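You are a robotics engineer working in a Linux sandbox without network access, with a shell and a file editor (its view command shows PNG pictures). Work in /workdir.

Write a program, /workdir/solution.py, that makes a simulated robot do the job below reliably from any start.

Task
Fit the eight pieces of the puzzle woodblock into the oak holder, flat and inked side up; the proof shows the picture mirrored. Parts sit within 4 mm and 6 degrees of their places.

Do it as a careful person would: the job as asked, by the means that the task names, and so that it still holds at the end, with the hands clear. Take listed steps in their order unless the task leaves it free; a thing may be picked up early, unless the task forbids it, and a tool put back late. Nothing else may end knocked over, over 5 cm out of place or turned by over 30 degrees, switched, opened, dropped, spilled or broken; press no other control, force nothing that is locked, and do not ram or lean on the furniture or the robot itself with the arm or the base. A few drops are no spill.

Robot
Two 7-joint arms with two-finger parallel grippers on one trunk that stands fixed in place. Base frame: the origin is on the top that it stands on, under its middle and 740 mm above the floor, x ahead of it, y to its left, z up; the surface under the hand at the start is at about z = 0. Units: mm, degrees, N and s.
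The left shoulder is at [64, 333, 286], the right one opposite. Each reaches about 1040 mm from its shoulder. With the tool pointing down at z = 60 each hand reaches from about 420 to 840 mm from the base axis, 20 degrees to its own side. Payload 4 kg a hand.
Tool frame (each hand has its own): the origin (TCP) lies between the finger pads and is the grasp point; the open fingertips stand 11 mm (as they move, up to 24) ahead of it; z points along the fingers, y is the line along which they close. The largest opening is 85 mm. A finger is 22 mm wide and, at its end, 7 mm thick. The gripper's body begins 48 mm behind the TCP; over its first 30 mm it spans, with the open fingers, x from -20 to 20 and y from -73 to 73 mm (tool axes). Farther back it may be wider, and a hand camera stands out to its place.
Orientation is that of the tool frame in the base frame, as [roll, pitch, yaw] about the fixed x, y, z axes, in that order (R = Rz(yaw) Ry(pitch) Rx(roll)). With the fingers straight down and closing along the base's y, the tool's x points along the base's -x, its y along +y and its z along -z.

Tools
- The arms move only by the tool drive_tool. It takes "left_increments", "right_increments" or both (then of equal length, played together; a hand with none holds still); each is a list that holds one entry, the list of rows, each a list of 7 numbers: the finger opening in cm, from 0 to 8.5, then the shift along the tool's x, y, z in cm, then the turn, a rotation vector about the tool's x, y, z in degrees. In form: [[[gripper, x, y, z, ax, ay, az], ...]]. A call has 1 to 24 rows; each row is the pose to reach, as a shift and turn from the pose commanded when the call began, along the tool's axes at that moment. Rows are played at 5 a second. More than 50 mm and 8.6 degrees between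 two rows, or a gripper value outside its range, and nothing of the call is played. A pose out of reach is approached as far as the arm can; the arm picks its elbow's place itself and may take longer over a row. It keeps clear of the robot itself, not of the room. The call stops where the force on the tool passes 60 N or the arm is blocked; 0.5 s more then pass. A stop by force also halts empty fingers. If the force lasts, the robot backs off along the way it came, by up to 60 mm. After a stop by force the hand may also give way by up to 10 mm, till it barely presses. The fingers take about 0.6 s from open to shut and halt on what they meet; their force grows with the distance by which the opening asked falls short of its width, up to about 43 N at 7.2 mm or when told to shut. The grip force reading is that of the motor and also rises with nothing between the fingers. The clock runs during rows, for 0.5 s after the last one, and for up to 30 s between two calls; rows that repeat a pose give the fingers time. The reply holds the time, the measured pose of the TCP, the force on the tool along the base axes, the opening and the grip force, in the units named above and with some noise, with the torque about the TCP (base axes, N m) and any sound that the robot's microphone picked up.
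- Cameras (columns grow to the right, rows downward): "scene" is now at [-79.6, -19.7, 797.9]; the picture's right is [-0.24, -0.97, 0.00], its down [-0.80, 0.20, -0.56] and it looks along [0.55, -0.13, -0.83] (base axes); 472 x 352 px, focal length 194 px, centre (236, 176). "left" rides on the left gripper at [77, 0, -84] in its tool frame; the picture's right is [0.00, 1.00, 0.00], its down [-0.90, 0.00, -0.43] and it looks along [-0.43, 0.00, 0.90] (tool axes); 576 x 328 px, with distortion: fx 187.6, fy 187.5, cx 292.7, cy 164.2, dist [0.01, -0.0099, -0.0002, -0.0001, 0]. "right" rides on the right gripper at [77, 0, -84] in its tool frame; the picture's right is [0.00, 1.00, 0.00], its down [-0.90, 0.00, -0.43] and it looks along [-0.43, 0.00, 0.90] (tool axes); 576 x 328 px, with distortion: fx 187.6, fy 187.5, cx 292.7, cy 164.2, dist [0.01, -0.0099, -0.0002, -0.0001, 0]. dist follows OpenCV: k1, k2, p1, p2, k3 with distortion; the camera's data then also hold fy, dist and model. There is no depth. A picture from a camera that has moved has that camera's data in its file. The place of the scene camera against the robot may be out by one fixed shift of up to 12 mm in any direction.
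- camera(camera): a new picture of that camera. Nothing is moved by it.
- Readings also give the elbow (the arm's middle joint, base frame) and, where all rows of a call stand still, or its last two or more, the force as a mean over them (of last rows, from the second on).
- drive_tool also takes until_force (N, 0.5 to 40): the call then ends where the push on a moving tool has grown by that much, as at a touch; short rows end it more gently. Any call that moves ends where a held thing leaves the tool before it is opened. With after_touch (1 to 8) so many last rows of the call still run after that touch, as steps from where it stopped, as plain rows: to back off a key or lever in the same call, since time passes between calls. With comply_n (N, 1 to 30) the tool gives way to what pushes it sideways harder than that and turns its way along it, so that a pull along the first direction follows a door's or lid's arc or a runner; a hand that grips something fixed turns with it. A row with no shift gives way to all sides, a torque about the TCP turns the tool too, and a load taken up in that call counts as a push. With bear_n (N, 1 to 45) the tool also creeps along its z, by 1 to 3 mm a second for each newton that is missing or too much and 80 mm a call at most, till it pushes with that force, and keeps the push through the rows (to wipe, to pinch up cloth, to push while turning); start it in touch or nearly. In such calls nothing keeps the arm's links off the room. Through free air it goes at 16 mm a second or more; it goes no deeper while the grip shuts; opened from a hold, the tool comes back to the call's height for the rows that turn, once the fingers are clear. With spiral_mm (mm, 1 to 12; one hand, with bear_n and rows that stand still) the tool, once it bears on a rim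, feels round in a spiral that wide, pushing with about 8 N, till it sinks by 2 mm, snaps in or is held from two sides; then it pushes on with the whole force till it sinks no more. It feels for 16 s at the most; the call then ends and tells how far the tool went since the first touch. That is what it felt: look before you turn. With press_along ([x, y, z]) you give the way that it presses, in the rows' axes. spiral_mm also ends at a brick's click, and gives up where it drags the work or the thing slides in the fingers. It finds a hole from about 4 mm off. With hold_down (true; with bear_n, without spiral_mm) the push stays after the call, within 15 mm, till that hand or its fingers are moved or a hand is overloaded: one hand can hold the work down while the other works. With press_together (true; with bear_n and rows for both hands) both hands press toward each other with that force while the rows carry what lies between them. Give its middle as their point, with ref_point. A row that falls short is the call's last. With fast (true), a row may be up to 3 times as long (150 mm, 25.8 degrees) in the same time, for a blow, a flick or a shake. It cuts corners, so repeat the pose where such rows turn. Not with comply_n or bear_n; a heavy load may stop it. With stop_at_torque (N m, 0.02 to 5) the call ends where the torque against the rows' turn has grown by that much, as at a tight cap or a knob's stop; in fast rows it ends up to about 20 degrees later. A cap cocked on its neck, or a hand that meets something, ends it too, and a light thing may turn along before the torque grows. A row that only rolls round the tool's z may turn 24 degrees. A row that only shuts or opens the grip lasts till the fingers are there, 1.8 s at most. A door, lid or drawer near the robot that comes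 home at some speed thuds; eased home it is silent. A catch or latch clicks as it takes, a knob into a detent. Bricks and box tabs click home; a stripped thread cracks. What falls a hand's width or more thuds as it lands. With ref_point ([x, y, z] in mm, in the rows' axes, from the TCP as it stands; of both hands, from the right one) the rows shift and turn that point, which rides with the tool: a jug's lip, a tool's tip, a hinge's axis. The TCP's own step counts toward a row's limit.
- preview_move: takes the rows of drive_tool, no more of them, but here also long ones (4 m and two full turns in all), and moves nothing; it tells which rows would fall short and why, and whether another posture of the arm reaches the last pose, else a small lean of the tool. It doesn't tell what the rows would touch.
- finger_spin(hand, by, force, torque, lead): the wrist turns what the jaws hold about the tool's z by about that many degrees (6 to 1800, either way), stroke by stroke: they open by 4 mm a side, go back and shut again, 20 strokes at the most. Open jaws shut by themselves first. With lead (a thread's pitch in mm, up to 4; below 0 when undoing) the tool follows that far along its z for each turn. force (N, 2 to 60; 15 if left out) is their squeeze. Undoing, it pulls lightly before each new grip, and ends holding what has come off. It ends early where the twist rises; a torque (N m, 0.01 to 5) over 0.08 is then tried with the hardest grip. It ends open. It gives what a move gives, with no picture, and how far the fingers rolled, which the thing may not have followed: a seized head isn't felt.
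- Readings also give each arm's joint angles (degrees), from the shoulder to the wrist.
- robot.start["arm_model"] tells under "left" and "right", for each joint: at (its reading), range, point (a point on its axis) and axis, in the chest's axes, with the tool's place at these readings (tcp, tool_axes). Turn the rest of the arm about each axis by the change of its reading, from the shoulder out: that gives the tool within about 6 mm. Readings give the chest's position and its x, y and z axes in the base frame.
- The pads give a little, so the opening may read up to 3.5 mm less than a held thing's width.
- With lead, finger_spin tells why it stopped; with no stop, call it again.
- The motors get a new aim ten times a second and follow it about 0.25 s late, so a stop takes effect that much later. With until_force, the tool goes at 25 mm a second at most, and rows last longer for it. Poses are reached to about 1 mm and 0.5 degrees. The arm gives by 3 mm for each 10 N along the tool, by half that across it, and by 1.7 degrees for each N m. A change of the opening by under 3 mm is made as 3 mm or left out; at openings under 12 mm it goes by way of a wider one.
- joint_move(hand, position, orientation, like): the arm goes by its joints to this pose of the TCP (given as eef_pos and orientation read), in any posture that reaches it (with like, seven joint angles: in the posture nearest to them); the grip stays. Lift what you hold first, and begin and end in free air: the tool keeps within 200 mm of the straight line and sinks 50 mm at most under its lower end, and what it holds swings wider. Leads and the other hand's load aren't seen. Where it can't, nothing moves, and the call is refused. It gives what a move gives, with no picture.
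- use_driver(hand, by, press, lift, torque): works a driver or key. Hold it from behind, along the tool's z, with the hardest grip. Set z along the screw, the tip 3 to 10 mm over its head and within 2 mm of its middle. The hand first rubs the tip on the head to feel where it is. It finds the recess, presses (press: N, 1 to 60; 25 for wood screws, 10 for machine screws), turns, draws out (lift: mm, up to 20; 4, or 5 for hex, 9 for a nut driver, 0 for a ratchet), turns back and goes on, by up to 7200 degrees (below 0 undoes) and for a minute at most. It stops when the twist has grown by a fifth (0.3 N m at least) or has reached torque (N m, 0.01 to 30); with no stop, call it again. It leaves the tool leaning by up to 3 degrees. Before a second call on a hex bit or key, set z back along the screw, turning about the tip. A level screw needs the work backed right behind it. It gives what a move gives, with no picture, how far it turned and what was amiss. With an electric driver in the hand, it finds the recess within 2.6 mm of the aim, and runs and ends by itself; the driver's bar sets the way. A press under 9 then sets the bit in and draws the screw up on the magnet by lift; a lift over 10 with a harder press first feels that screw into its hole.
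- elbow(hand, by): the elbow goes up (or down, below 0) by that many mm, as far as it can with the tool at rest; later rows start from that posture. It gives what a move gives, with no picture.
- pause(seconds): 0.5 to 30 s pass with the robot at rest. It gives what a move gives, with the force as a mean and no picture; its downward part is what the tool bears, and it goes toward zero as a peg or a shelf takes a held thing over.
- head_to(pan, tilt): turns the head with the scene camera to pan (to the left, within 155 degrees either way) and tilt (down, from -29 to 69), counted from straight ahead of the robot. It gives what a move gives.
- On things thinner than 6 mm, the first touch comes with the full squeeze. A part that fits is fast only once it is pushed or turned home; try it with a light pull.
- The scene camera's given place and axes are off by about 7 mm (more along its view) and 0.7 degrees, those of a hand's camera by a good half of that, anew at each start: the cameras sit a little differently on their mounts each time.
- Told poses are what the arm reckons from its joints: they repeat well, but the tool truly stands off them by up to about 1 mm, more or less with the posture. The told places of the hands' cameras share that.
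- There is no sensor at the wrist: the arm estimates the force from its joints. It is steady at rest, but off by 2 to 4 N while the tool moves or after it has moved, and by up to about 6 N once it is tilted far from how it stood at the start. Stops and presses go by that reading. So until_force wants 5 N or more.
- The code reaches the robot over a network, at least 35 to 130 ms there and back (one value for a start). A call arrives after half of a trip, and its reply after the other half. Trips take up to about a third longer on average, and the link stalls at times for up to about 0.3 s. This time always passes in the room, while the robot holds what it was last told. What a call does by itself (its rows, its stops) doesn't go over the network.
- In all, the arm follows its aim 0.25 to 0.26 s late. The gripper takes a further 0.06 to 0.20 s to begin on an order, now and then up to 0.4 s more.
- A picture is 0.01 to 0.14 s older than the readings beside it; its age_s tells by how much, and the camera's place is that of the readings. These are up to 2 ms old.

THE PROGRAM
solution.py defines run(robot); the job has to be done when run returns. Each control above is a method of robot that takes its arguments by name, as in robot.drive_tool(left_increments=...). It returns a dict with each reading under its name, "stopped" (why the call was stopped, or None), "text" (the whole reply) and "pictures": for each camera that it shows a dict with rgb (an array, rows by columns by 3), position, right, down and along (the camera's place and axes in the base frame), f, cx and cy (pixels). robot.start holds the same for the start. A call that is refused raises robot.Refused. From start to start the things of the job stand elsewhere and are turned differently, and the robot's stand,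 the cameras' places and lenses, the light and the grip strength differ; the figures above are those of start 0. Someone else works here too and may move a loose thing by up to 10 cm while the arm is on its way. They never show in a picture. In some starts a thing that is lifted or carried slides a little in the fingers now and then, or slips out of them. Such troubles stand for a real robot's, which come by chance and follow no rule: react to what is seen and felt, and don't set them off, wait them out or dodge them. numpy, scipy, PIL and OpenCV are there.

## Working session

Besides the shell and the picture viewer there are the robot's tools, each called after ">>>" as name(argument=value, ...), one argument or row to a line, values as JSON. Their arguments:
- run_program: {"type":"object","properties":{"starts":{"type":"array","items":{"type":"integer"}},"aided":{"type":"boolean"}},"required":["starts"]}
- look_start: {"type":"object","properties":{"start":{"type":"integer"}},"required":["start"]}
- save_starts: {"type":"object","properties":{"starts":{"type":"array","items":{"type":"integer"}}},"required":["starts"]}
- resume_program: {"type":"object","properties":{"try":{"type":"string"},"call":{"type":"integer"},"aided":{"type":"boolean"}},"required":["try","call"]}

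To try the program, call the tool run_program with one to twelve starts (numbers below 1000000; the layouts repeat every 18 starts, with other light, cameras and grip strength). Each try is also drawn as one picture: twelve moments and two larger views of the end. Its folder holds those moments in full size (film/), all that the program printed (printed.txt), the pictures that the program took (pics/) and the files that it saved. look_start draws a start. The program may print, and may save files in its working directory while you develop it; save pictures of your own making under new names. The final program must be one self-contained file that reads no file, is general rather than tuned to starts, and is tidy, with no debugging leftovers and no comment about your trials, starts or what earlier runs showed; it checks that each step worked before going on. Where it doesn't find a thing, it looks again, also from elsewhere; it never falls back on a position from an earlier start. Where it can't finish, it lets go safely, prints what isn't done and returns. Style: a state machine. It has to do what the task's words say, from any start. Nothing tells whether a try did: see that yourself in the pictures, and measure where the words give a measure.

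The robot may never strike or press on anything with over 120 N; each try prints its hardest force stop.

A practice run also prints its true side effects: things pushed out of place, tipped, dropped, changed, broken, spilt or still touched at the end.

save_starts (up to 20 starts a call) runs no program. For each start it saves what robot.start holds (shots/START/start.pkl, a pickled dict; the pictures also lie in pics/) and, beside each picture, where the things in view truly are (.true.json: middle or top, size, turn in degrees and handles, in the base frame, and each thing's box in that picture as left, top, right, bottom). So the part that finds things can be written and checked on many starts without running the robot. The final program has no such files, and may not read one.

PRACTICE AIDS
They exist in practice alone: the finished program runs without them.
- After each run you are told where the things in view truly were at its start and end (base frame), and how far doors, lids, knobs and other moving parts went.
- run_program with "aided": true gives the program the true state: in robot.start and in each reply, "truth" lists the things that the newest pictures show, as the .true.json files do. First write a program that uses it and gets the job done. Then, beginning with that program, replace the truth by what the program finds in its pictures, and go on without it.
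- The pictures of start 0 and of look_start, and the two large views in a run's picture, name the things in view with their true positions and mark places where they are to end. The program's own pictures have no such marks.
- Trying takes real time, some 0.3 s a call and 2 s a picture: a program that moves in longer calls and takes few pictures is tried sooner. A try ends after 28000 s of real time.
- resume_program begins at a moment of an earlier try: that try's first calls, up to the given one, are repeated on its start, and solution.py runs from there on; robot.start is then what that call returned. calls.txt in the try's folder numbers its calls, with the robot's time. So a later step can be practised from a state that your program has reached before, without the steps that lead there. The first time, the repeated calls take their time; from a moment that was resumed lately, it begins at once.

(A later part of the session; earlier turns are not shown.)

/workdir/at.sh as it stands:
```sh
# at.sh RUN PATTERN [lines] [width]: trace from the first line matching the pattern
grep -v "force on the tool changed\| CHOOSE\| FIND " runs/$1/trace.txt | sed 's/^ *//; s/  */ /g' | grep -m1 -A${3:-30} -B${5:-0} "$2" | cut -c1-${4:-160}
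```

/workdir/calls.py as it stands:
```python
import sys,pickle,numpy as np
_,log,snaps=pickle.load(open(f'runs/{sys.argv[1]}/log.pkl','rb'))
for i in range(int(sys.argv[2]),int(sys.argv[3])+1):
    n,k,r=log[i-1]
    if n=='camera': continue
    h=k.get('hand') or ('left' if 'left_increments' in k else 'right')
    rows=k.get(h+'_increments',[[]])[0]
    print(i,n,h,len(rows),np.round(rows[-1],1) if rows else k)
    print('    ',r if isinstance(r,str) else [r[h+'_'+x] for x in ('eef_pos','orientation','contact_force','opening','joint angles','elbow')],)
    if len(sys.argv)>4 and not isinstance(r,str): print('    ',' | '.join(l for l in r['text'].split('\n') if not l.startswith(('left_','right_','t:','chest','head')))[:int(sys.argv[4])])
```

>>> run_program(
  starts=[72,73,74,75,76,77,78,79,80],
)

```text
start 72: the program ran to its end; ended at 359 s after 263 calls; force stops 0; side effects: none; picture: runs/031_start72/film.png
truly, at the start (base frame, mm): orange woodblock piece middle [261.0, 15.0, 9.0], turned 14.0 degrees; yellow woodblock piece middle [351.0, -79.0, 18.0], turned 115.0 degrees; pink woodblock piece middle [702.0, -367.0, 18.0], turned 62.0 degrees; green woodblock piece middle [264.0, -146.0, 18.0], turned -67.0 degrees; purple woodblock piece middle [634.0, -554.0, 18.0], turned 77.0 degrees; teal woodblock piece middle [424.0, -58.0, 18.0], turned -45.0 degrees; blue woodblock piece middle [554.0, -507.0, 18.0], turned 42.0 degrees; red woodblock piece middle [780.0, -538.0, 18.0], turned -124.0 degrees; oak block holder middle [516.0, -318.0, 16.0], turned -45.0 degrees; woodblock work board middle [530.0, -304.0, 5.0], turned -45.0 degrees; paint pail lid middle [474.0, 343.0, 171.0], turned 57.0 degrees; titanium white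 pail handle middle [517.0, 315.0, 105.0], turned to 126.0 degrees (shut -126.0, open 126.0)
truly, at the end (base frame, mm): orange woodblock piece middle [536.0, -305.0, 23.0], turned -45.0 degrees; yellow woodblock piece middle [512.0, -255.0, 23.0], turned -45.0 degrees; pink woodblock piece middle [571.0, -319.0, 23.0], turned -45.0 degrees; green woodblock piece middle [497.0, -276.0, 23.0], turned -45.0 degrees; purple woodblock piece middle [557.0, -344.0, 23.0], turned -45.0 degrees; teal woodblock piece middle [499.0, -335.0, 23.0], turned -46.0 degrees; blue woodblock piece middle [505.0, -375.0, 23.0], turned -45.0 degrees; red woodblock piece middle [453.0, -318.0, 23.0], turned -45.0 degrees; paint jar lid middle [321.0, 530.0, 160.0], turned 69.0 degrees; paint jar middle [321.0, 530.0, 125.0], turned 69.0 degrees; paint jar lid middle [217.0, 473.0, 160.0], turned 69.0 degrees; paint jar lid middle [322.0, 530.0, 77.0], turned 60.0 degrees; paint pail lid middle [474.0, 343.0, 171.0], turned 57.0 degrees; paint jar middle [217.0, 473.0, 125.0], turned 69.0 degrees; paint jar middle [419.0, 592.0, 42.0], turned 60.0 degrees; paint jar middle [322.0, 530.0, 42.0], turned 60.0 degrees
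truly, parts that move: titanium white pail handle turns from -126 (shut) to 126 (open) degrees: 126 at the start, 126 to 126 on the way, 126 at the end
All eight pieces lie in the holder.

start 73: the program ran to its end; ended at 464 s after 345 calls; force stops 0; side effects: none; picture: runs/031_start73/film.png
truly, at the start (base frame, mm): orange woodblock piece middle [363.0, 418.0, 14.0], turned 179.0 degrees; yellow woodblock piece middle [366.0, 199.0, 18.0], turned -124.0 degrees; pink woodblock piece middle [456.0, -203.0, 18.0], turned -89.0 degrees; green woodblock piece middle [274.0, 223.0, 18.0], turned -79.0 degrees; purple woodblock piece middle [439.0, -294.0, 18.0], turned -11.0 degrees; teal woodblock piece middle [459.0, 259.0, 18.0], turned -90.0 degrees; blue woodblock piece middle [269.0, -318.0, 18.0], turned -89.0 degrees; red woodblock piece middle [467.0, -389.0, 17.0], turned -69.0 degrees; oak block holder middle [340.0, 10.0, 16.0], turned -90.0 degrees; woodblock work board middle [360.0, 10.0, 5.0], turned -90.0 degrees; woodblock proof middle [600.0, -90.0, 120.0], turned -90.0 degrees
truly, at the end (base frame, mm): orange woodblock piece middle [363.0, 5.0, 23.0], turned -90.0 degrees; yellow woodblock piece middle [382.0, 58.0, 23.0], turned -90.0 degrees; pink woodblock piece middle [379.0, -29.0, 23.0], turned -90.0 degrees; green woodblock piece middle [357.0, 54.0, 23.0], turned -89.0 degrees; purple woodblock piece middle [350.0, -36.0, 23.0], turned -89.0 degrees; teal woodblock piece middle [315.0, 10.0, 23.0], turned -91.0 degrees; blue woodblock piece middle [292.0, -22.0, 23.0], turned -90.0 degrees; red woodblock piece middle [295.0, 55.0, 23.0], turned -90.0 degrees; paint jar lid middle [688.0, 781.0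, 160.0], turned 24.0 degrees; paint pail lid middle [778.0, 507.0, 171.0], turned 12.0 degrees; paint jar middle [688.0, 781.0, 125.0], turned 24.0 degrees
truly, parts that move: titanium white pail handle turns from -126 (shut) to 126 (open) degrees: 126 at the start, 126 to 126 on the way, 126 at the end
All eight pieces lie in the holder.

start 74: the program ran to its end; ended at 445 s after 309 calls; force stops 0; side effects: none; picture: runs/031_start74/film.png
truly, at the start (base frame, mm): orange woodblock piece middle [363.0, 510.0, 16.0], turned 116.0 degrees; yellow woodblock piece middle [264.0, 516.0, 15.0], turned -165.0 degrees; pink woodblock piece middle [416.0, -91.0, 18.0], turned -82.0 degrees; green woodblock piece middle [335.0, 301.0, 18.0], turned -41.0 degrees; purple woodblock piece middle [491.0, -242.0, 18.0], turned -118.0 degrees; teal woodblock piece middle [469.0, 426.0, 18.0], turned -78.0 degrees; blue woodblock piece middle [367.0, -282.0, 18.0], turned 152.0 degrees; red woodblock piece middle [255.0, -96.0, 18.0], turned 21.0 degrees; oak block holder middle [340.0, 110.0, 16.0], turned -90.0 degrees; woodblock work board middle [360.0, 110.0, 5.0], turned -90.0 degrees; woodblock proof middle [600.0, 10.0, 120.0], turned -90.0 degrees
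truly, at the end (base frame, mm): orange woodblock piece middle [363.0, 106.0, 23.0], turned -90.0 degrees; yellow woodblock piece middle [382.0, 159.0, 23.0], turned -90.0 degrees; pink woodblock piece middle [379.0, 71.0, 23.0], turned -90.0 degrees; green woodblock piece middle [357.0, 154.0, 23.0], turned -89.0 degrees; purple woodblock piece middle [350.0, 64.0, 23.0], turned -89.0 degrees; teal woodblock piece middle [316.0, 110.0, 23.0], turned -89.0 degrees; blue woodblock piece middle [292.0, 78.0, 23.0], turned -90.0 degrees; red woodblock piece middle [295.0, 155.0, 23.0], turned -90.0 degrees; paint pail lid middle [778.0, 607.0, 171.0], turned 12.0 degrees
truly, parts that move: titanium white pail handle turns from -126 (shut) to 126 (open) degrees: 126 at the start, 126 to 126 on the way, 126 at the end
CARRY orange: stopped in row 6 (left hand): the held thing left the tool; the commanded pose is now the measured one
PICK orange: the grip is not as wide as the piece
PICK orange: the grip is not as wide as the piece
RECOVER orange: stopped in row 3 (left hand): the held thing left the tool; the commanded pose is now the measured one
All eight pieces lie in the holder.

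start 75: the program ran to its end; ended at 567 s after 398 calls; force stops 0; side effects: none; picture: runs/031_start75/film.png
truly, at the start (base frame, mm): orange woodblock piece middle [377.0, 373.0, 18.0], turned -104.0 degrees; yellow woodblock piece middle [350.0, 212.0, 18.0], turned -143.0 degrees; pink woodblock piece middle [416.0, -191.0, 18.0], turned -82.0 degrees; green woodblock piece middle [278.0, 350.0, 18.0], turned -140.0 degrees; purple woodblock piece middle [479.0, -289.0, 18.0], turned 11.0 degrees; teal woodblock piece middle [459.0, 259.0, 18.0], turned -90.0 degrees; blue woodblock piece middle [213.0, -302.0, 16.0], turned -15.0 degrees; red woodblock piece middle [340.0, -372.0, 18.0], turned -10.0 degrees; oak block holder middle [340.0, 10.0, 16.0], turned -90.0 degrees; woodblock work board middle [360.0, 10.0, 5.0], turned -90.0 degrees; woodblock proof middle [600.0, -90.0, 120.0], turned -90.0 degrees
truly, at the end (base frame, mm): orange woodblock piece middle [363.0, 5.0, 23.0], turned -90.0 degrees; yellow woodblock piece middle [382.0, 57.0, 23.0], turned -90.0 degrees; pink woodblock piece middle [379.0, -29.0, 23.0], turned -90.0 degrees; green woodblock piece middle [356.0, 53.0, 23.0], turned -89.0 degrees; purple woodblock piece middle [350.0, -36.0, 23.0], turned -89.0 degrees; teal woodblock piece middle [315.0, 10.0, 23.0], turned -90.0 degrees; blue woodblock piece middle [292.0, -22.0, 23.0], turned -90.0 degrees; red woodblock piece middle [295.0, 55.0, 23.0], turned -90.0 degrees; paint jar lid middle [688.0, 781.0, 160.0], turned 24.0 degrees; paint pail lid middle [778.0, 507.0, 171.0], turned 12.0 degrees; paint jar middle [688.0, 781.0, 125.0], turned 24.0 degrees
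truly, parts that move: titanium white pail handle turns from -126 (shut) to 126 (open) degrees: 126 at the start, 126 to 126 on the way, 126 at the end
CARRY green: stopped in row 3 (left hand): the held thing left the tool; the commanded pose is now the measured one
PICK green: stopped in row 6 (left hand): the held thing left the tool; the commanded pose is now the measured one
SET_ASIDE purple: the right arm fell short
All eight pieces lie in the holder.

start 76: the program ran to its end; ended at 439 s after 313 calls; force stops 0; side effects: none; picture: runs/031_start76/film.png
truly, at the start (base frame, mm): orange woodblock piece middle [333.0, 285.0, 18.0], turned 111.0 degrees; yellow woodblock piece middle [291.0, 420.0, 18.0], turned 28.0 degrees; pink woodblock piece middle [392.0, -70.0, 18.0], turned 93.0 degrees; green woodblock piece middle [412.0, 513.0, 15.0], turned 180.0 degrees; purple woodblock piece middle [488.0, -260.0, 20.0], turned 16.0 degrees; teal woodblock piece middle [459.0, 359.0, 18.0], turned -90.0 degrees; blue woodblock piece middle [470.0, -197.0, 18.0], turned 178.0 degrees; red woodblock piece middle [280.0, -272.0, 18.0], turned -159.0 degrees; woodblock proof middle [600.0, 10.0, 120.0], turned -90.0 degrees; oak block holder middle [340.0, 110.0, 16.0], turned -90.0 degrees; woodblock work board middle [360.0, 110.0, 5.0], turned -90.0 degrees
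truly, at the end (base frame, mm): orange woodblock piece middle [363.0, 105.0, 23.0], turned -89.0 degrees; yellow woodblock piece middle [382.0, 158.0, 23.0], turned -90.0 degrees; pink woodblock piece middle [379.0, 71.0, 23.0], turned -90.0 degrees; green woodblock piece middle [357.0, 154.0, 23.0], turned -89.0 degrees; purple woodblock piece middle [350.0, 63.0, 23.0], turned -88.0 degrees; teal woodblock piece middle [315.0, 110.0, 23.0], turned -90.0 degrees; blue woodblock piece middle [292.0, 78.0, 23.0], turned -90.0 degrees; red woodblock piece middle [295.0, 155.0, 23.0], turned -90.0 degrees; paint pail lid middle [778.0, 607.0, 171.0], turned 12.0 degrees
truly, parts that move: titanium white pail handle turns from -126 (shut) to 126 (open) degrees: 126 at the start, 126 to 126 on the way, 126 at the end
All eight pieces lie in the holder.

start 77: the program ran to its end; ended at 540 s after 355 calls; force stops 0; side effects: none; picture: runs/031_start77/film.png
truly, at the start (base frame, mm): orange woodblock piece middle [166.0, 304.0, 18.0], turned -19.0 degrees; yellow woodblock piece middle [266.0, 299.0, 18.0], turned -124.0 degrees; pink woodblock piece middle [310.0, -63.0, 18.0], turned 152.0 degrees; green woodblock piece middle [195.0, 502.0, 18.0], turned -44.0 degrees; purple woodblock piece middle [395.0, -232.0, 18.0], turned -77.0 degrees; teal woodblock piece middle [331.0, 508.0, 17.0], turned 112.0 degrees; blue woodblock piece middle [145.0, -88.0, 18.0], turned 101.0 degrees; red woodblock piece middle [205.0, -222.0, 18.0], turned 7.0 degrees; woodblock proof middle [500.0, 10.0, 120.0], turned -90.0 degrees; woodblock work board middle [260.0, 110.0, 5.0], turned -90.0 degrees; oak block holder middle [240.0,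 110.0, 16.0], turned -90.0 degrees; ink rag middle [805.0, -336.0, 1.0], its own corners [[917.0, -429.0, 1.0], [902.0, -235.0, 1.0], [705.0, -249.0, 1.0], [721.0, -443.0, 1.0]], 100% lying open
truly, at the end (base frame, mm): orange woodblock piece middle [263.0, 106.0, 23.0], turned -88.0 degrees; yellow woodblock piece middle [282.0, 159.0, 23.0], turned -90.0 degrees; pink woodblock piece middle [279.0, 71.0, 23.0], turned -90.0 degrees; green woodblock piece middle [257.0, 154.0, 23.0], turned -89.0 degrees; purple woodblock piece middle [250.0, 64.0, 23.0], turned -89.0 degrees; teal woodblock piece middle [215.0, 110.0, 23.0], turned -91.0 degrees; blue woodblock piece middle [192.0, 79.0, 23.0], turned -90.0 degrees; red woodblock piece middle [195.0, 155.0, 23.0], turned -90.0 degrees; paint pail lid middle [678.0, 607.0, 171.0], turned 12.0 degrees; titanium white pail handle middle [688.0, 557.0, 105.0], turned to 126.0 degrees (shut -126.0, open 126.0); paint pail middle [678.0, 607.0, 88.0], turned 12.0 degrees; paint jar lid middle [588.0, 881.0, 160.0], turned 24.0 degrees; paint jar middle [588.0, 881.0, 125.0], turned 24.0 degrees
truly, parts that move: titanium white pail handle turns from -126 (shut) to 126 (open) degrees: 126 at the start, 126 to 126 on the way, 126 at the end
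PICK orange: the right arm fell short
RECOVER orange: the right arm fell short
PICK orange: the right arm fell short
All eight pieces lie in the holder.

start 78: the program ran to its end; ended at 489 s after 366 calls; force stops 0; side effects: none; picture: runs/031_start78/film.png
truly, at the start (base frame, mm): orange woodblock piece middle [240.0, 311.0, 18.0], turned 91.0 degrees; yellow woodblock piece middle [328.0, 302.0, 18.0], turned -169.0 degrees; pink woodblock piece middle [410.0, -119.0, 18.0], turned 97.0 degrees; green woodblock piece middle [353.0, 464.0, 14.0], turned 20.0 degrees; purple woodblock piece middle [456.0, -272.0, 16.0], turned -159.0 degrees; teal woodblock piece middle [352.0, 216.0, 18.0], turned 173.0 degrees; blue woodblock piece middle [202.0, -228.0, 18.0], turned 106.0 degrees; red woodblock piece middle [283.0, -290.0, 18.0], turned 80.0 degrees; woodblock proof middle [550.0, -40.0, 120.0], turned -90.0 degrees; oak block holder middle [290.0, 60.0, 16.0], turned -90.0 degrees; woodblock work board middle [310.0, 60.0, 5.0], turned -90.0 degrees
truly, at the end (base frame, mm): orange woodblock piece middle [313.0, 57.0, 23.0], turned -89.0 degrees; yellow woodblock piece middle [332.0, 108.0, 23.0], turned -90.0 degrees; pink woodblock piece middle [329.0, 21.0, 23.0], turned -90.0 degrees; green woodblock piece middle [306.0, 104.0, 23.0], turned -89.0 degrees; purple woodblock piece middle [300.0, 14.0, 23.0], turned -89.0 degrees; teal woodblock piece middle [265.0, 60.0, 23.0], turned -90.0 degrees; blue woodblock piece middle [242.0, 28.0, 23.0], turned -90.0 degrees; red woodblock piece middle [245.0, 105.0, 23.0], turned -90.0 degrees; paint pail lid middle [728.0, 557.0, 171.0], turned 12.0 degrees; paint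 jar lid middle [638.0, 831.0, 160.0], turned 24.0 degrees; titanium white pail handle middle [738.0, 507.0, 105.0], turned to 126.0 degrees (shut -126.0, open 126.0); paint jar middle [638.0, 831.0, 125.0], turned 24.0 degrees; paint pail middle [728.0, 557.0, 88.0], turned 12.0 degrees
truly, parts that move: titanium white pail handle turns from -126 (shut) to 126 (open) degrees: 126 at the start, 126 to 126 on the way, 126 at the end
CARRY red: stopped in row 9 (left hand): the held thing left the tool; the commanded pose is now the measured one
CARRY green: stopped in row 9 (left hand): the held thing left the tool; the commanded pose is now the measured one
All eight pieces lie in the holder.

start 79: the program ran to its end; ended at 386 s after 267 calls; force stops 0; side effects: none; picture: runs/031_start79/film.png
truly, at the start (base frame, mm): orange woodblock piece middle [377.0, 587.0, 18.0], turned 8.0 degrees; yellow woodblock piece middle [296.0, 397.0, 18.0], turned -67.0 degrees; pink woodblock piece middle [351.0, -20.0, 18.0], turned -178.0 degrees; green woodblock piece middle [283.0, 510.0, 18.0], turned -112.0 degrees; purple woodblock piece middle [473.0, -163.0, 18.0], turned 72.0 degrees; teal woodblock piece middle [433.0, 406.0, 18.0], turned 41.0 degrees; blue woodblock piece middle [217.0, -37.0, 17.0], turned 46.0 degrees; red woodblock piece middle [342.0, -103.0, 18.0], turned 171.0 degrees; woodblock proof middle [600.0, 110.0, 120.0], turned -90.0 degrees; paint pail lid middle [778.0, 707.0, 171.0], turned 12.0 degrees; titanium white pail handle middle [789.0, 657.0, 105.0], turned to 126.0 degrees (shut -126.0, open 126.0); oak block holder middle [340.0, 210.0, 16.0], turned -90.0 degrees; woodblock work board middle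 [360.0, 210.0, 5.0], turned -90.0 degrees; paint pail middle [778.0, 707.0, 88.0], turned 12.0 degrees; painted card cut-out middle [835.0, 518.0, 6.0], turned 104.0 degrees
truly, at the end (base frame, mm): orange woodblock piece middle [363.0, 206.0, 23.0], turned -89.0 degrees; yellow woodblock piece middle [382.0, 258.0, 23.0], turned -90.0 degrees; pink woodblock piece middle [379.0, 171.0, 23.0], turned -90.0 degrees; green woodblock piece middle [356.0, 253.0, 23.0], turned -89.0 degrees; purple woodblock piece middle [350.0, 163.0, 23.0], turned -90.0 degrees; teal woodblock piece middle [315.0, 210.0, 23.0], turned -90.0 degrees; blue woodblock piece middle [292.0, 178.0, 23.0], turned -90.0 degrees; red woodblock piece middle [295.0, 255.0, 23.0], turned -90.0 degrees
truly, parts that move: titanium white pail handle turns from -126 (shut) to 126 (open) degrees: 126 at the start, 126 to 126 on the way, 126 at the end
All eight pieces lie in the holder.

start 80: the program ran to its end; ended at 358 s after 272 calls; force stops 0; side effects: none; picture: runs/031_start80/film.png
truly, at the start (base frame, mm): orange woodblock piece middle [142.0, -40.0, 14.0], turned 131.0 degrees; yellow woodblock piece middle [311.0, -162.0, 18.0], turned -43.0 degrees; pink woodblock piece middle [641.0, -407.0, 18.0], turned -37.0 degrees; green woodblock piece middle [229.0, -81.0, 18.0], turned -40.0 degrees; purple woodblock piece middle [752.0, -531.0, 18.0], turned -131.0 degrees; teal woodblock piece middle [332.0, -4.0, 18.0], turned 163.0 degrees; blue woodblock piece middle [505.0, -516.0, 18.0], turned 168.0 degrees; red woodblock piece middle [662.0, -625.0, 18.0], turned -102.0 degrees; woodblock proof middle [700.0, -205.0, 120.0], turned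 -45.0 degrees; oak block holder middle [445.0, -318.0, 16.0], turned -45.0 degrees; woodblock work board middle [460.0, -304.0, 5.0], turned -45.0 degrees; steel ruler middle [675.0, 191.0, 3.0], turned 134.0 degrees; titanium white pail handle middle [447.0, 315.0, 105.0], turned to 126.0 degrees (shut -126.0, open 126.0); painted card cut-out middle [578.0, 249.0, 6.0], turned 149.0 degrees; paint pail lid middle [404.0, 343.0, 171.0], turned 57.0 degrees; painted card cut-out middle [580.0, 261.0, 5.0], turned 146.0 degrees
truly, at the end (base frame, mm): orange woodblock piece middle [465.0, -305.0, 23.0], turned -44.0 degrees; yellow woodblock piece middle [441.0, -254.0, 23.0], turned -45.0 degrees; pink woodblock piece middle [500.0, -319.0, 23.0], turned -45.0 degrees; green woodblock piece middle [426.0, -276.0, 23.0], turned -45.0 degrees; purple woodblock piece middle [486.0, -344.0, 23.0], turned -45.0 degrees; teal woodblock piece middle [428.0, -335.0, 23.0], turned -45.0 degrees; blue woodblock piece middle [434.0, -375.0, 23.0], turned -45.0 degrees; red woodblock piece middle [383.0, -319.0, 23.0], turned -45.0 degrees; paint jar lid middle [250.0, 530.0, 160.0], turned 69.0 degrees; paint jar middle [250.0, 530.0, 125.0], turned 69.0 degrees; paint jar lid middle [349.0, 592.0, 77.0], turned 60.0 degrees; paint pail lid middle [404.0, 343.0, 171.0], turned 57.0 degrees; paint jar lid middle [251.0, 530.0, 77.0], turned 60.0 degrees; paint jar middle [349.0, 592.0, 42.0], turned 60.0 degrees; paint jar lid middle [146.0, 473.0, 160.0], turned 69.0 degrees; paint jar middle [251.0, 530.0, 42.0], turned 60.0 degrees
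truly, parts that move: titanium white pail handle turns from -126 (shut) to 126 (open) degrees: 126 at the start, 126 to 126 on the way, 126 at the end
PICK red: the piece has moved
All eight pieces lie in the holder.
```

```bash
cd /workdir; echo == 77; sh at.sh 031_start77 "PICK orange: the right arm fell short" 20 170 5; echo == 75; sh at.sh 031_start75 "SET_ASIDE purple: the right arm fell short" 8 170 5; echo == 74; sh at.sh 031_start74 "CARRY orange: stopped" 30 170 0
```

```text
== 77
#180 t=279 VERIFY yellow right
#181 see_in_holder merit 0.97 [ 0.26 -0.4 1.76] z 32.0..32.0 felt True holder (240.5 109.6 23.0 yaw -90.0 tilt 0.0)
yellow is fitted
#181 t=279 PICK orange right
#181 best_grasp cost 6.9 right lean 0 roll 0 w 43.5 at [-0.23 0.66] fits True twist -78
PICK orange: the right arm fell short
#184 t=284 RECOVER orange right
RECOVER orange: the right arm fell short
#187 t=287 RECOVER orange right
#187 t=287 PICK orange right
#187 best_grasp cost 12.2 right lean 0 roll 0 w 43.5 at [-0.23 0.66] fits True twist -78
PICK orange: the right arm fell short
#192 t=298 RECOVER orange right
#192 t=298 PICK orange right
#192 best_grasp cost 13.6 right lean -10 roll 0 w 43.5 at [3.38 1.9 ] fits False twist -69
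#196 best_fit green n3 r12 merit 0.52 (191.5 486.9 38.4 yaw -44.5 tilt 15.1)
#196 observe green(185.5 508.2 26.0 yaw -44.9 tilt 15.5) orange(165.9 303.7 27.0 yaw -19.2 tilt 0.0)
#198 feel left 0.0 z 41.7
#202 t=314 SET_ASIDE orange right
#204 feel left 10.4 z 41.4
#207 t=330 PICK orange right
#207 best_grasp cost 6.5 right lean 0 roll 0 w 48.8 at [-0.16 0. ] fits True twist -3
#209 observe orange(217.6 282.7 27.0 yaw -19.0 tilt 0.0)
#211 feel left 0.0 z 42.0
#215 t=340 CARRY orange right
#216 t=343 INSERT orange right
== 75
#273 t=379 PICK purple right
#273 best_grasp cost 16.3 right lean -30 roll 0 w 34.1 at [-2.58 3.24] fits False twist -1
#276 observe purple(488.1 -290.8 27.0 yaw 10.9 tilt 0.0)
#278 feel left 0.0 z 39.1
#282 t=394 SET_ASIDE purple right
SET_ASIDE purple: the right arm fell short
#286 t=407 RECOVER purple right
#288 t=409 SET_ASIDE purple right
#291 feel left 11.5 z 39.7
#294 t=419 PICK purple right
#294 best_grasp cost 1.2 right lean 0 roll 0 w 34.1 at [9. 3.24] fits True twist 70
#298 observe purple(432.2 -236.8 27.0 yaw -98.7 tilt 0.0)
#300 feel left 0.0 z 43.7
#304 t=441 CARRY purple right
== 74
CARRY orange: stopped in row 6 (left hand): the held thing left the tool; the commanded pose is now the measured one
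#167 t=252 RECOVER orange left
#171 observe orange(358.8 106.0 29.6 yaw -67.3 tilt 3.4) green(325.2 304.2 27.0 yaw -41.9 tilt 0.0)
#171 t=256 PICK orange left
#171 best_grasp none
#174 feel left 0.0 z 45.3
PICK orange: the grip is not as wide as the piece
#175 t=264 RECOVER orange left
#179 observe orange(362.3 106.1 31.4 yaw -59.9 tilt 6.3) green(325.8 302.9 27.0 yaw -41.7 tilt 0.0)
#179 t=267 PICK orange left
#179 best_grasp none
#182 feel left 0.0 z 44.3
PICK orange: the grip is not as wide as the piece
#183 t=274 RECOVER orange left
#185 stop: stopped in row 3 (left hand): the held thing left the tool; the commanded pose is now the 
RECOVER orange: stopped in row 3 (left hand): the held thing left the tool; the commanded pose is now the measured one
#185 t=276 RECOVER orange left
#188 observe orange(352.7 105.9 32.0 yaw -79.6 tilt 0.0) green(325.5 303.2 27.0 yaw -41.6 tilt 0.0)
#188 t=279 PRESS orange left
#191 feel left 4.9 z 55.9
#196 t=291 VERIFY orange left
#197 see_in_holder merit 0.92 [0.65 0.36 0.3 ] z 32.0..32.0 felt True holder (339.7 110.2 23.0 yaw -90.3 tilt 0.0)
orange is fitted
#197 t=291 PICK green left
#197 best_grasp cost 3.0 left lean 0 roll 0 w 45.2 at [-4. 4.55] fits True twist -37
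#199 observe teal(475.0 417.0 27.0 yaw -78.3 tilt 0.0) green(324.4 303.2 27.0 yaw -41.8 tilt 0.0)
#201 feel left 0.0 z 42.4
#205 t=301 CARRY green left
#206 t=303 INSERT green left
#207 see_over_holder at [-0.39 -0.51 0.11] entry [ 2.87 -5.95 -0.05] clear 0.59 of 3.76 bottom 42.7..43.3 inhand [-0.2 -0.4 -0.2] [-0.1 -0.1 0.4]
#209 see_over_holder at [ 2.38 -5.67 0.19] entry [ 2.87 -5.96 -0.03] clear 3.35 of 3.75 bottom 35.1..35.5 inhand [-0.4 -0.6 -0.3] [-0.2 -0.2 0.4]
```

```bash
cd /workdir && ls && wc -l src/*.py && python calls.py 031_start77 176 196 300
```

```text
assemble.py
assembly0.pkl
assembly1.pkl
assembly2.pkl
at.sh
build.sh
calls.py
colours.py
core.py
dev.py
export.py
gaps.py
holder.py
ink.pkl
joints.py
lg.sh
lib0.py
load8.py
pics
pics.py
regul.py
replay.py
resume.py
runs
shapes.pkl
shapes.py
shapes2.py
sheet.py
shots
show.py
slips.py
snap.py
solution.py
src
start0
stats.py
stats2.py
stray.pkl
sub.py
t1.py
t10.py
t11.py
t12.py
t13.py
t14.py
t15.py
t16.py
t17.py
t18.py
t19.py
t2.py
t20.py
t3.py
t4.py
t5.py
t6.py
t7.py
t8.py
t9.py
t_bias.py
t_draw.py
t_plan.py
t_scene.py
truths.py
v
vis0.py
x1.py
x2.py
x3.py
    46 src/00_head.py
    38 src/05_outlines.py
   164 src/10_geometry.py
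   267 src/20_vision.py
    72 src/30_scene.py
   209 src/40_arm.py
   231 src/50_plan.py
   187 src/60_track.py
   128 src/65_tumbled.py
   607 src/70_job.py
    95 src/90_dev.py
  2044 total
176 drive_tool right 3 [ 0.  -0.   0.2  0.  -0.  -0.   0.9]
     [[286.1, 158.9, 55.8], [-179.9, -0.1, 89.0], [-1.7, -1.4, 5.5], 0.0, [59.5, 47.1, -9.4, 85.2, 9.0, 48.4, 17.0], [221.2, -67.8, 573.1]]
     right joints allow a turn about the tool's z of: [240.0, -190.0]
177 drive_tool right 3 [ 0.   0.2 -0.   0.   0.  -0.  -0. ]
     [[286.7, 159.7, 55.8], [-179.8, 0.0, 88.9], [-2.3, -2.8, 5.9], 0.0, [59.5, 47.2, -9.4, 85.0, 9.0, 48.6, 17.0], [221.1, -67.1, 571.8]]
     right joints allow a turn about the tool's z of: [240.0, -190.0]
178 drive_tool right 3 [ 0.   0.   0.3  0.   0.  -0.  -0. ]
     [[289.4, 161.0, 55.8], [-179.8, 0.0, 88.9], [-3.3, -1.9, 5.8], 0.0, [59.3, 47.5, -9.5, 84.4, 9.0, 49.0, 17.3], [223.0, -67.0, 570.9]]
     right joints allow a turn about the tool's z of: [240.0, -190.0]
179 drive_tool right 4 [ 0.   0.  -0.  -1.2  0.  -0.  -0. ]
     [[291.5, 161.0, 65.1], [-179.9, -0.1, 88.9], [-0.8, -0.5, -0.2], 0.0, [59.1, 46.6, -9.6, 84.1, 9.0, 50.0, 17.4], [221.1, -70.9, 576.0]]
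     right joints allow a turn about the tool's z of: [240.0, -190.0]
180 drive_tool right 5 [ 8.5 -0.2 -0.6 -5.1  0.   0.  -0.9]
     [[285.5, 159.0, 116.3], [-180.0, -0.2, 89.9], [-0.5, 0.3, -0.6], 85.1, [58.9, 42.0, -10.7, 82.5, 8.5, 56.2, 18.3], [210.0, -93.0, 600.0]]
     right joints allow a turn about the tool's z of: [240.0, -190.0]
182 drive_tool right 13 [  6.1  14.5 -12.1   2.9   0.    0.   87.7]
     [[169.1, 299.4, 88.1], [179.9, 0.1, 4.2], [-0.7, -0.8, -0.6], 61.2, [84.5, 56.3, 11.0, 56.9, -10.0, 67.7, -70.3], [99.0, 19.0, 518.0]]
     right hand out of reach, approached as far as the arm can: row 12 (row 12: the arm would meet the robot's body; short by 6.0 mm and 2.0 degrees) | right joints allow a turn about the tool's z of: [30.0, -30.0]
183 drive_tool right 3 [ 6.1 -0.  -0.  -0.   0.   0.   0. ]
     [[169.6, 299.2, 88.5], [180.0, 0.2, 4.4], [-0.7, -0.6, -0.2], 61.2, [84.4, 56.2, 10.9, 57.1, -10.0, 67.6, -70.1], [99.0, 18.1, 519.1]]
     right joints allow a turn about the tool's z of: [30.0, -30.0]
184 drive_tool right 3 [ 6.1 -0.4 -0.6  0.1  0.   0.2  2.2]
     [[169.6, 299.2, 88.4], [180.0, 0.2, 4.4], [-0.6, -0.6, -0.3], 61.2, [84.4, 56.2, 10.9, 57.1, -10.0, 67.6, -70.1], [99.0, 18.1, 519.1]]
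     right hand out of reach, approached as far as the arm can: row 1 (row 1: the arm would meet the robot's body; short by 7.0 mm and 2.0 degrees) | right joints allow a turn about the tool's z of: [30.0, -30.0]
185 drive_tool right 4 [ 6.1 -0.  -0.  -3.   0.  -0.   0. ]
     [[169.5, 299.8, 107.3], [180.0, 0.2, 4.3], [-0.5, -0.5, -0.6], 61.2, [84.4, 55.1, 11.0, 55.7, -9.8, 70.0, -70.3], [98.9, 13.8, 526.2]]
     right hand out of reach, approached as far as the arm can: row 3 (row 3: the arm would meet the other arm; short by 11.0 mm and 0.0 degrees) | right joints allow a turn about the tool's z of: [70.0, -30.0]
186 drive_tool right 3 [ 6.1  0.   0.   0.   0.  -0.   0. ]
     [[169.3, 299.7, 107.0], [180.0, 0.2, 4.4], [-0.4, -0.5, -0.7], 61.2, [84.4, 55.1, 11.0, 55.7, -9.8, 70.0, -70.3], [99.1, 13.8, 525.0]]
     right joints allow a turn about the tool's z of: [70.0, -30.0]
187 drive_tool right 4 [ 6.1  0.   0.1 -1.1  0.  -0.   0. ]
     [[169.5, 300.0, 108.2], [180.0, 0.2, 4.3], [-0.6, -0.4, -1.3], 61.2, [84.4, 55.1, 11.0, 55.6, -9.8, 70.1, -70.3], [99.0, 12.9, 526.1]]
     right hand out of reach, approached as far as the arm can: row 1 (row 1: the arm would meet the other arm; short by 5.0 mm and 0.0 degrees) | right joints allow a turn about the tool's z of: [70.0, -30.0]
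188 drive_tool right 9 [  6.1  -1.2   4.4 -24.2  -0.   -0.   -0. ]
     [[169.5, 300.0, 108.1], [180.0, 0.2, 4.4], [-0.6, -0.4, -1.3], 61.2, [84.4, 55.1, 11.0, 55.6, -9.8, 70.1, -70.3], [99.1, 14.0, 525.8]]
     right hand out of reach, approached as far as the arm can: row 1 (row 1: the arm would meet the other arm; short by 27.0 mm and 0.0 degrees) | right joints allow a turn about the tool's z of: [70.0, -30.0]
189 joint_move right 0 {'hand': 'right', 'position': [161.7095446959725, 255.17820236039043, 350.0], 'orientation': [180, 0, 80.13995026946792], 'like': [80.13995026946792, 12, 0, 85, 0, 83, 0]}
     [[161.5, 255.3, 350.0], [179.9, 0.1, 80.1], [-1.3, -1.0, -0.8], 61.2, [81.2, 43.0, 3.8, 34.9, -2.5, 102.3, 1.0], [109.0, -47.1, 593.0]]
     
190 drive_tool right 15 [ 6.1  4.9 -0.5 26.3  0.   0.  77.9]
     [[169.0, 301.1, 100.4], [-179.9, -0.1, 5.9], [-0.7, -0.1, -1.9], 61.2, [87.5, 56.0, 18.2, 56.2, -16.0, 69.8, -65.6], [81.1, 18.8, 518.9]]
     right hand out of reach, approached as far as the arm can: row 14 (row 14: the arm would meet the robot's body; short by 14.0 mm and 4.0 degrees) | right joints allow a turn about the tool's z of: [0.0, -30.0]
191 drive_tool right 3 [ 6.1  0.  -0.  -0.   0.   0.   0. ]
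     [[169.2, 300.9, 100.7], [-179.9, -0.1, 6.0], [-0.7, 0.1, -1.8], 61.2, [87.4, 55.9, 18.1, 56.3, -15.9, 69.7, -65.5], [81.0, 19.2, 520.1]]
     right joints allow a turn about the tool's z of: [0.0, -30.0]
192 drive_tool right 4 [ 6.1 -0.4 -0.4  1.3 -0.1 -0.1  3.8]
     [[169.1, 300.9, 100.6], [-179.9, -0.1, 6.0], [-0.6, 0.1, -1.8], 61.2, [87.4, 55.9, 18.1, 56.3, -15.9, 69.7, -65.5], [81.0, 19.2, 520.1]]
     right hand out of reach, approached as far as the arm can: row 1 (row 1: the arm would meet the robot's body; short by 7.0 mm and 2.0 degrees) | right joints allow a turn about the tool's z of: [0.0, -30.0]
193 drive_tool right 9 [  6.1  -1.2   4.3 -24.9  -0.    0.   -0. ]
     [[169.3, 300.4, 104.5], [-179.9, -0.1, 6.0], [-1.4, -0.6, -1.1], 61.2, [87.4, 55.6, 18.2, 56.2, -15.8, 70.1, -65.5], [81.0, 18.0, 522.1]]
     right hand out of reach, approached as far as the arm can: row 1 (row 1: the arm would meet the other arm; short by 25.0 mm and 0.0 degrees) | right joints allow a turn about the tool's z of: [0.0, -30.0]
194 joint_move right 0 {'hand': 'right', 'position': [161.4666654695949, 255.22036516040814, 350.0], 'orientation': [180, 0, 80.16373012496204], 'like': [80.16373012496204, 12, 0, 85, 0, 83, 0]}
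     [[161.3, 255.6, 350.0], [180.0, -0.1, 80.2], [-0.2, -0.1, -1.5], 61.2, [80.9, 42.8, 2.7, 35.2, -1.9, 101.9, 0.9], [111.0, -48.0, 594.0]]
     
195 drive_tool right 15 [ 6.1  5.2  0.7 26.4  6.8 -8.4 77.7]
     [[177.0, 304.5, 85.7], [-179.9, 9.9, 2.2], [-0.2, -0.6, -0.1], 61.2, [79.8, 59.8, 13.3, 50.7, -21.6, 74.7, -63.9], [130.0, 28.0, 495.8]]
     right joints allow a turn about the tool's z of: [120.0, -130.0]
```

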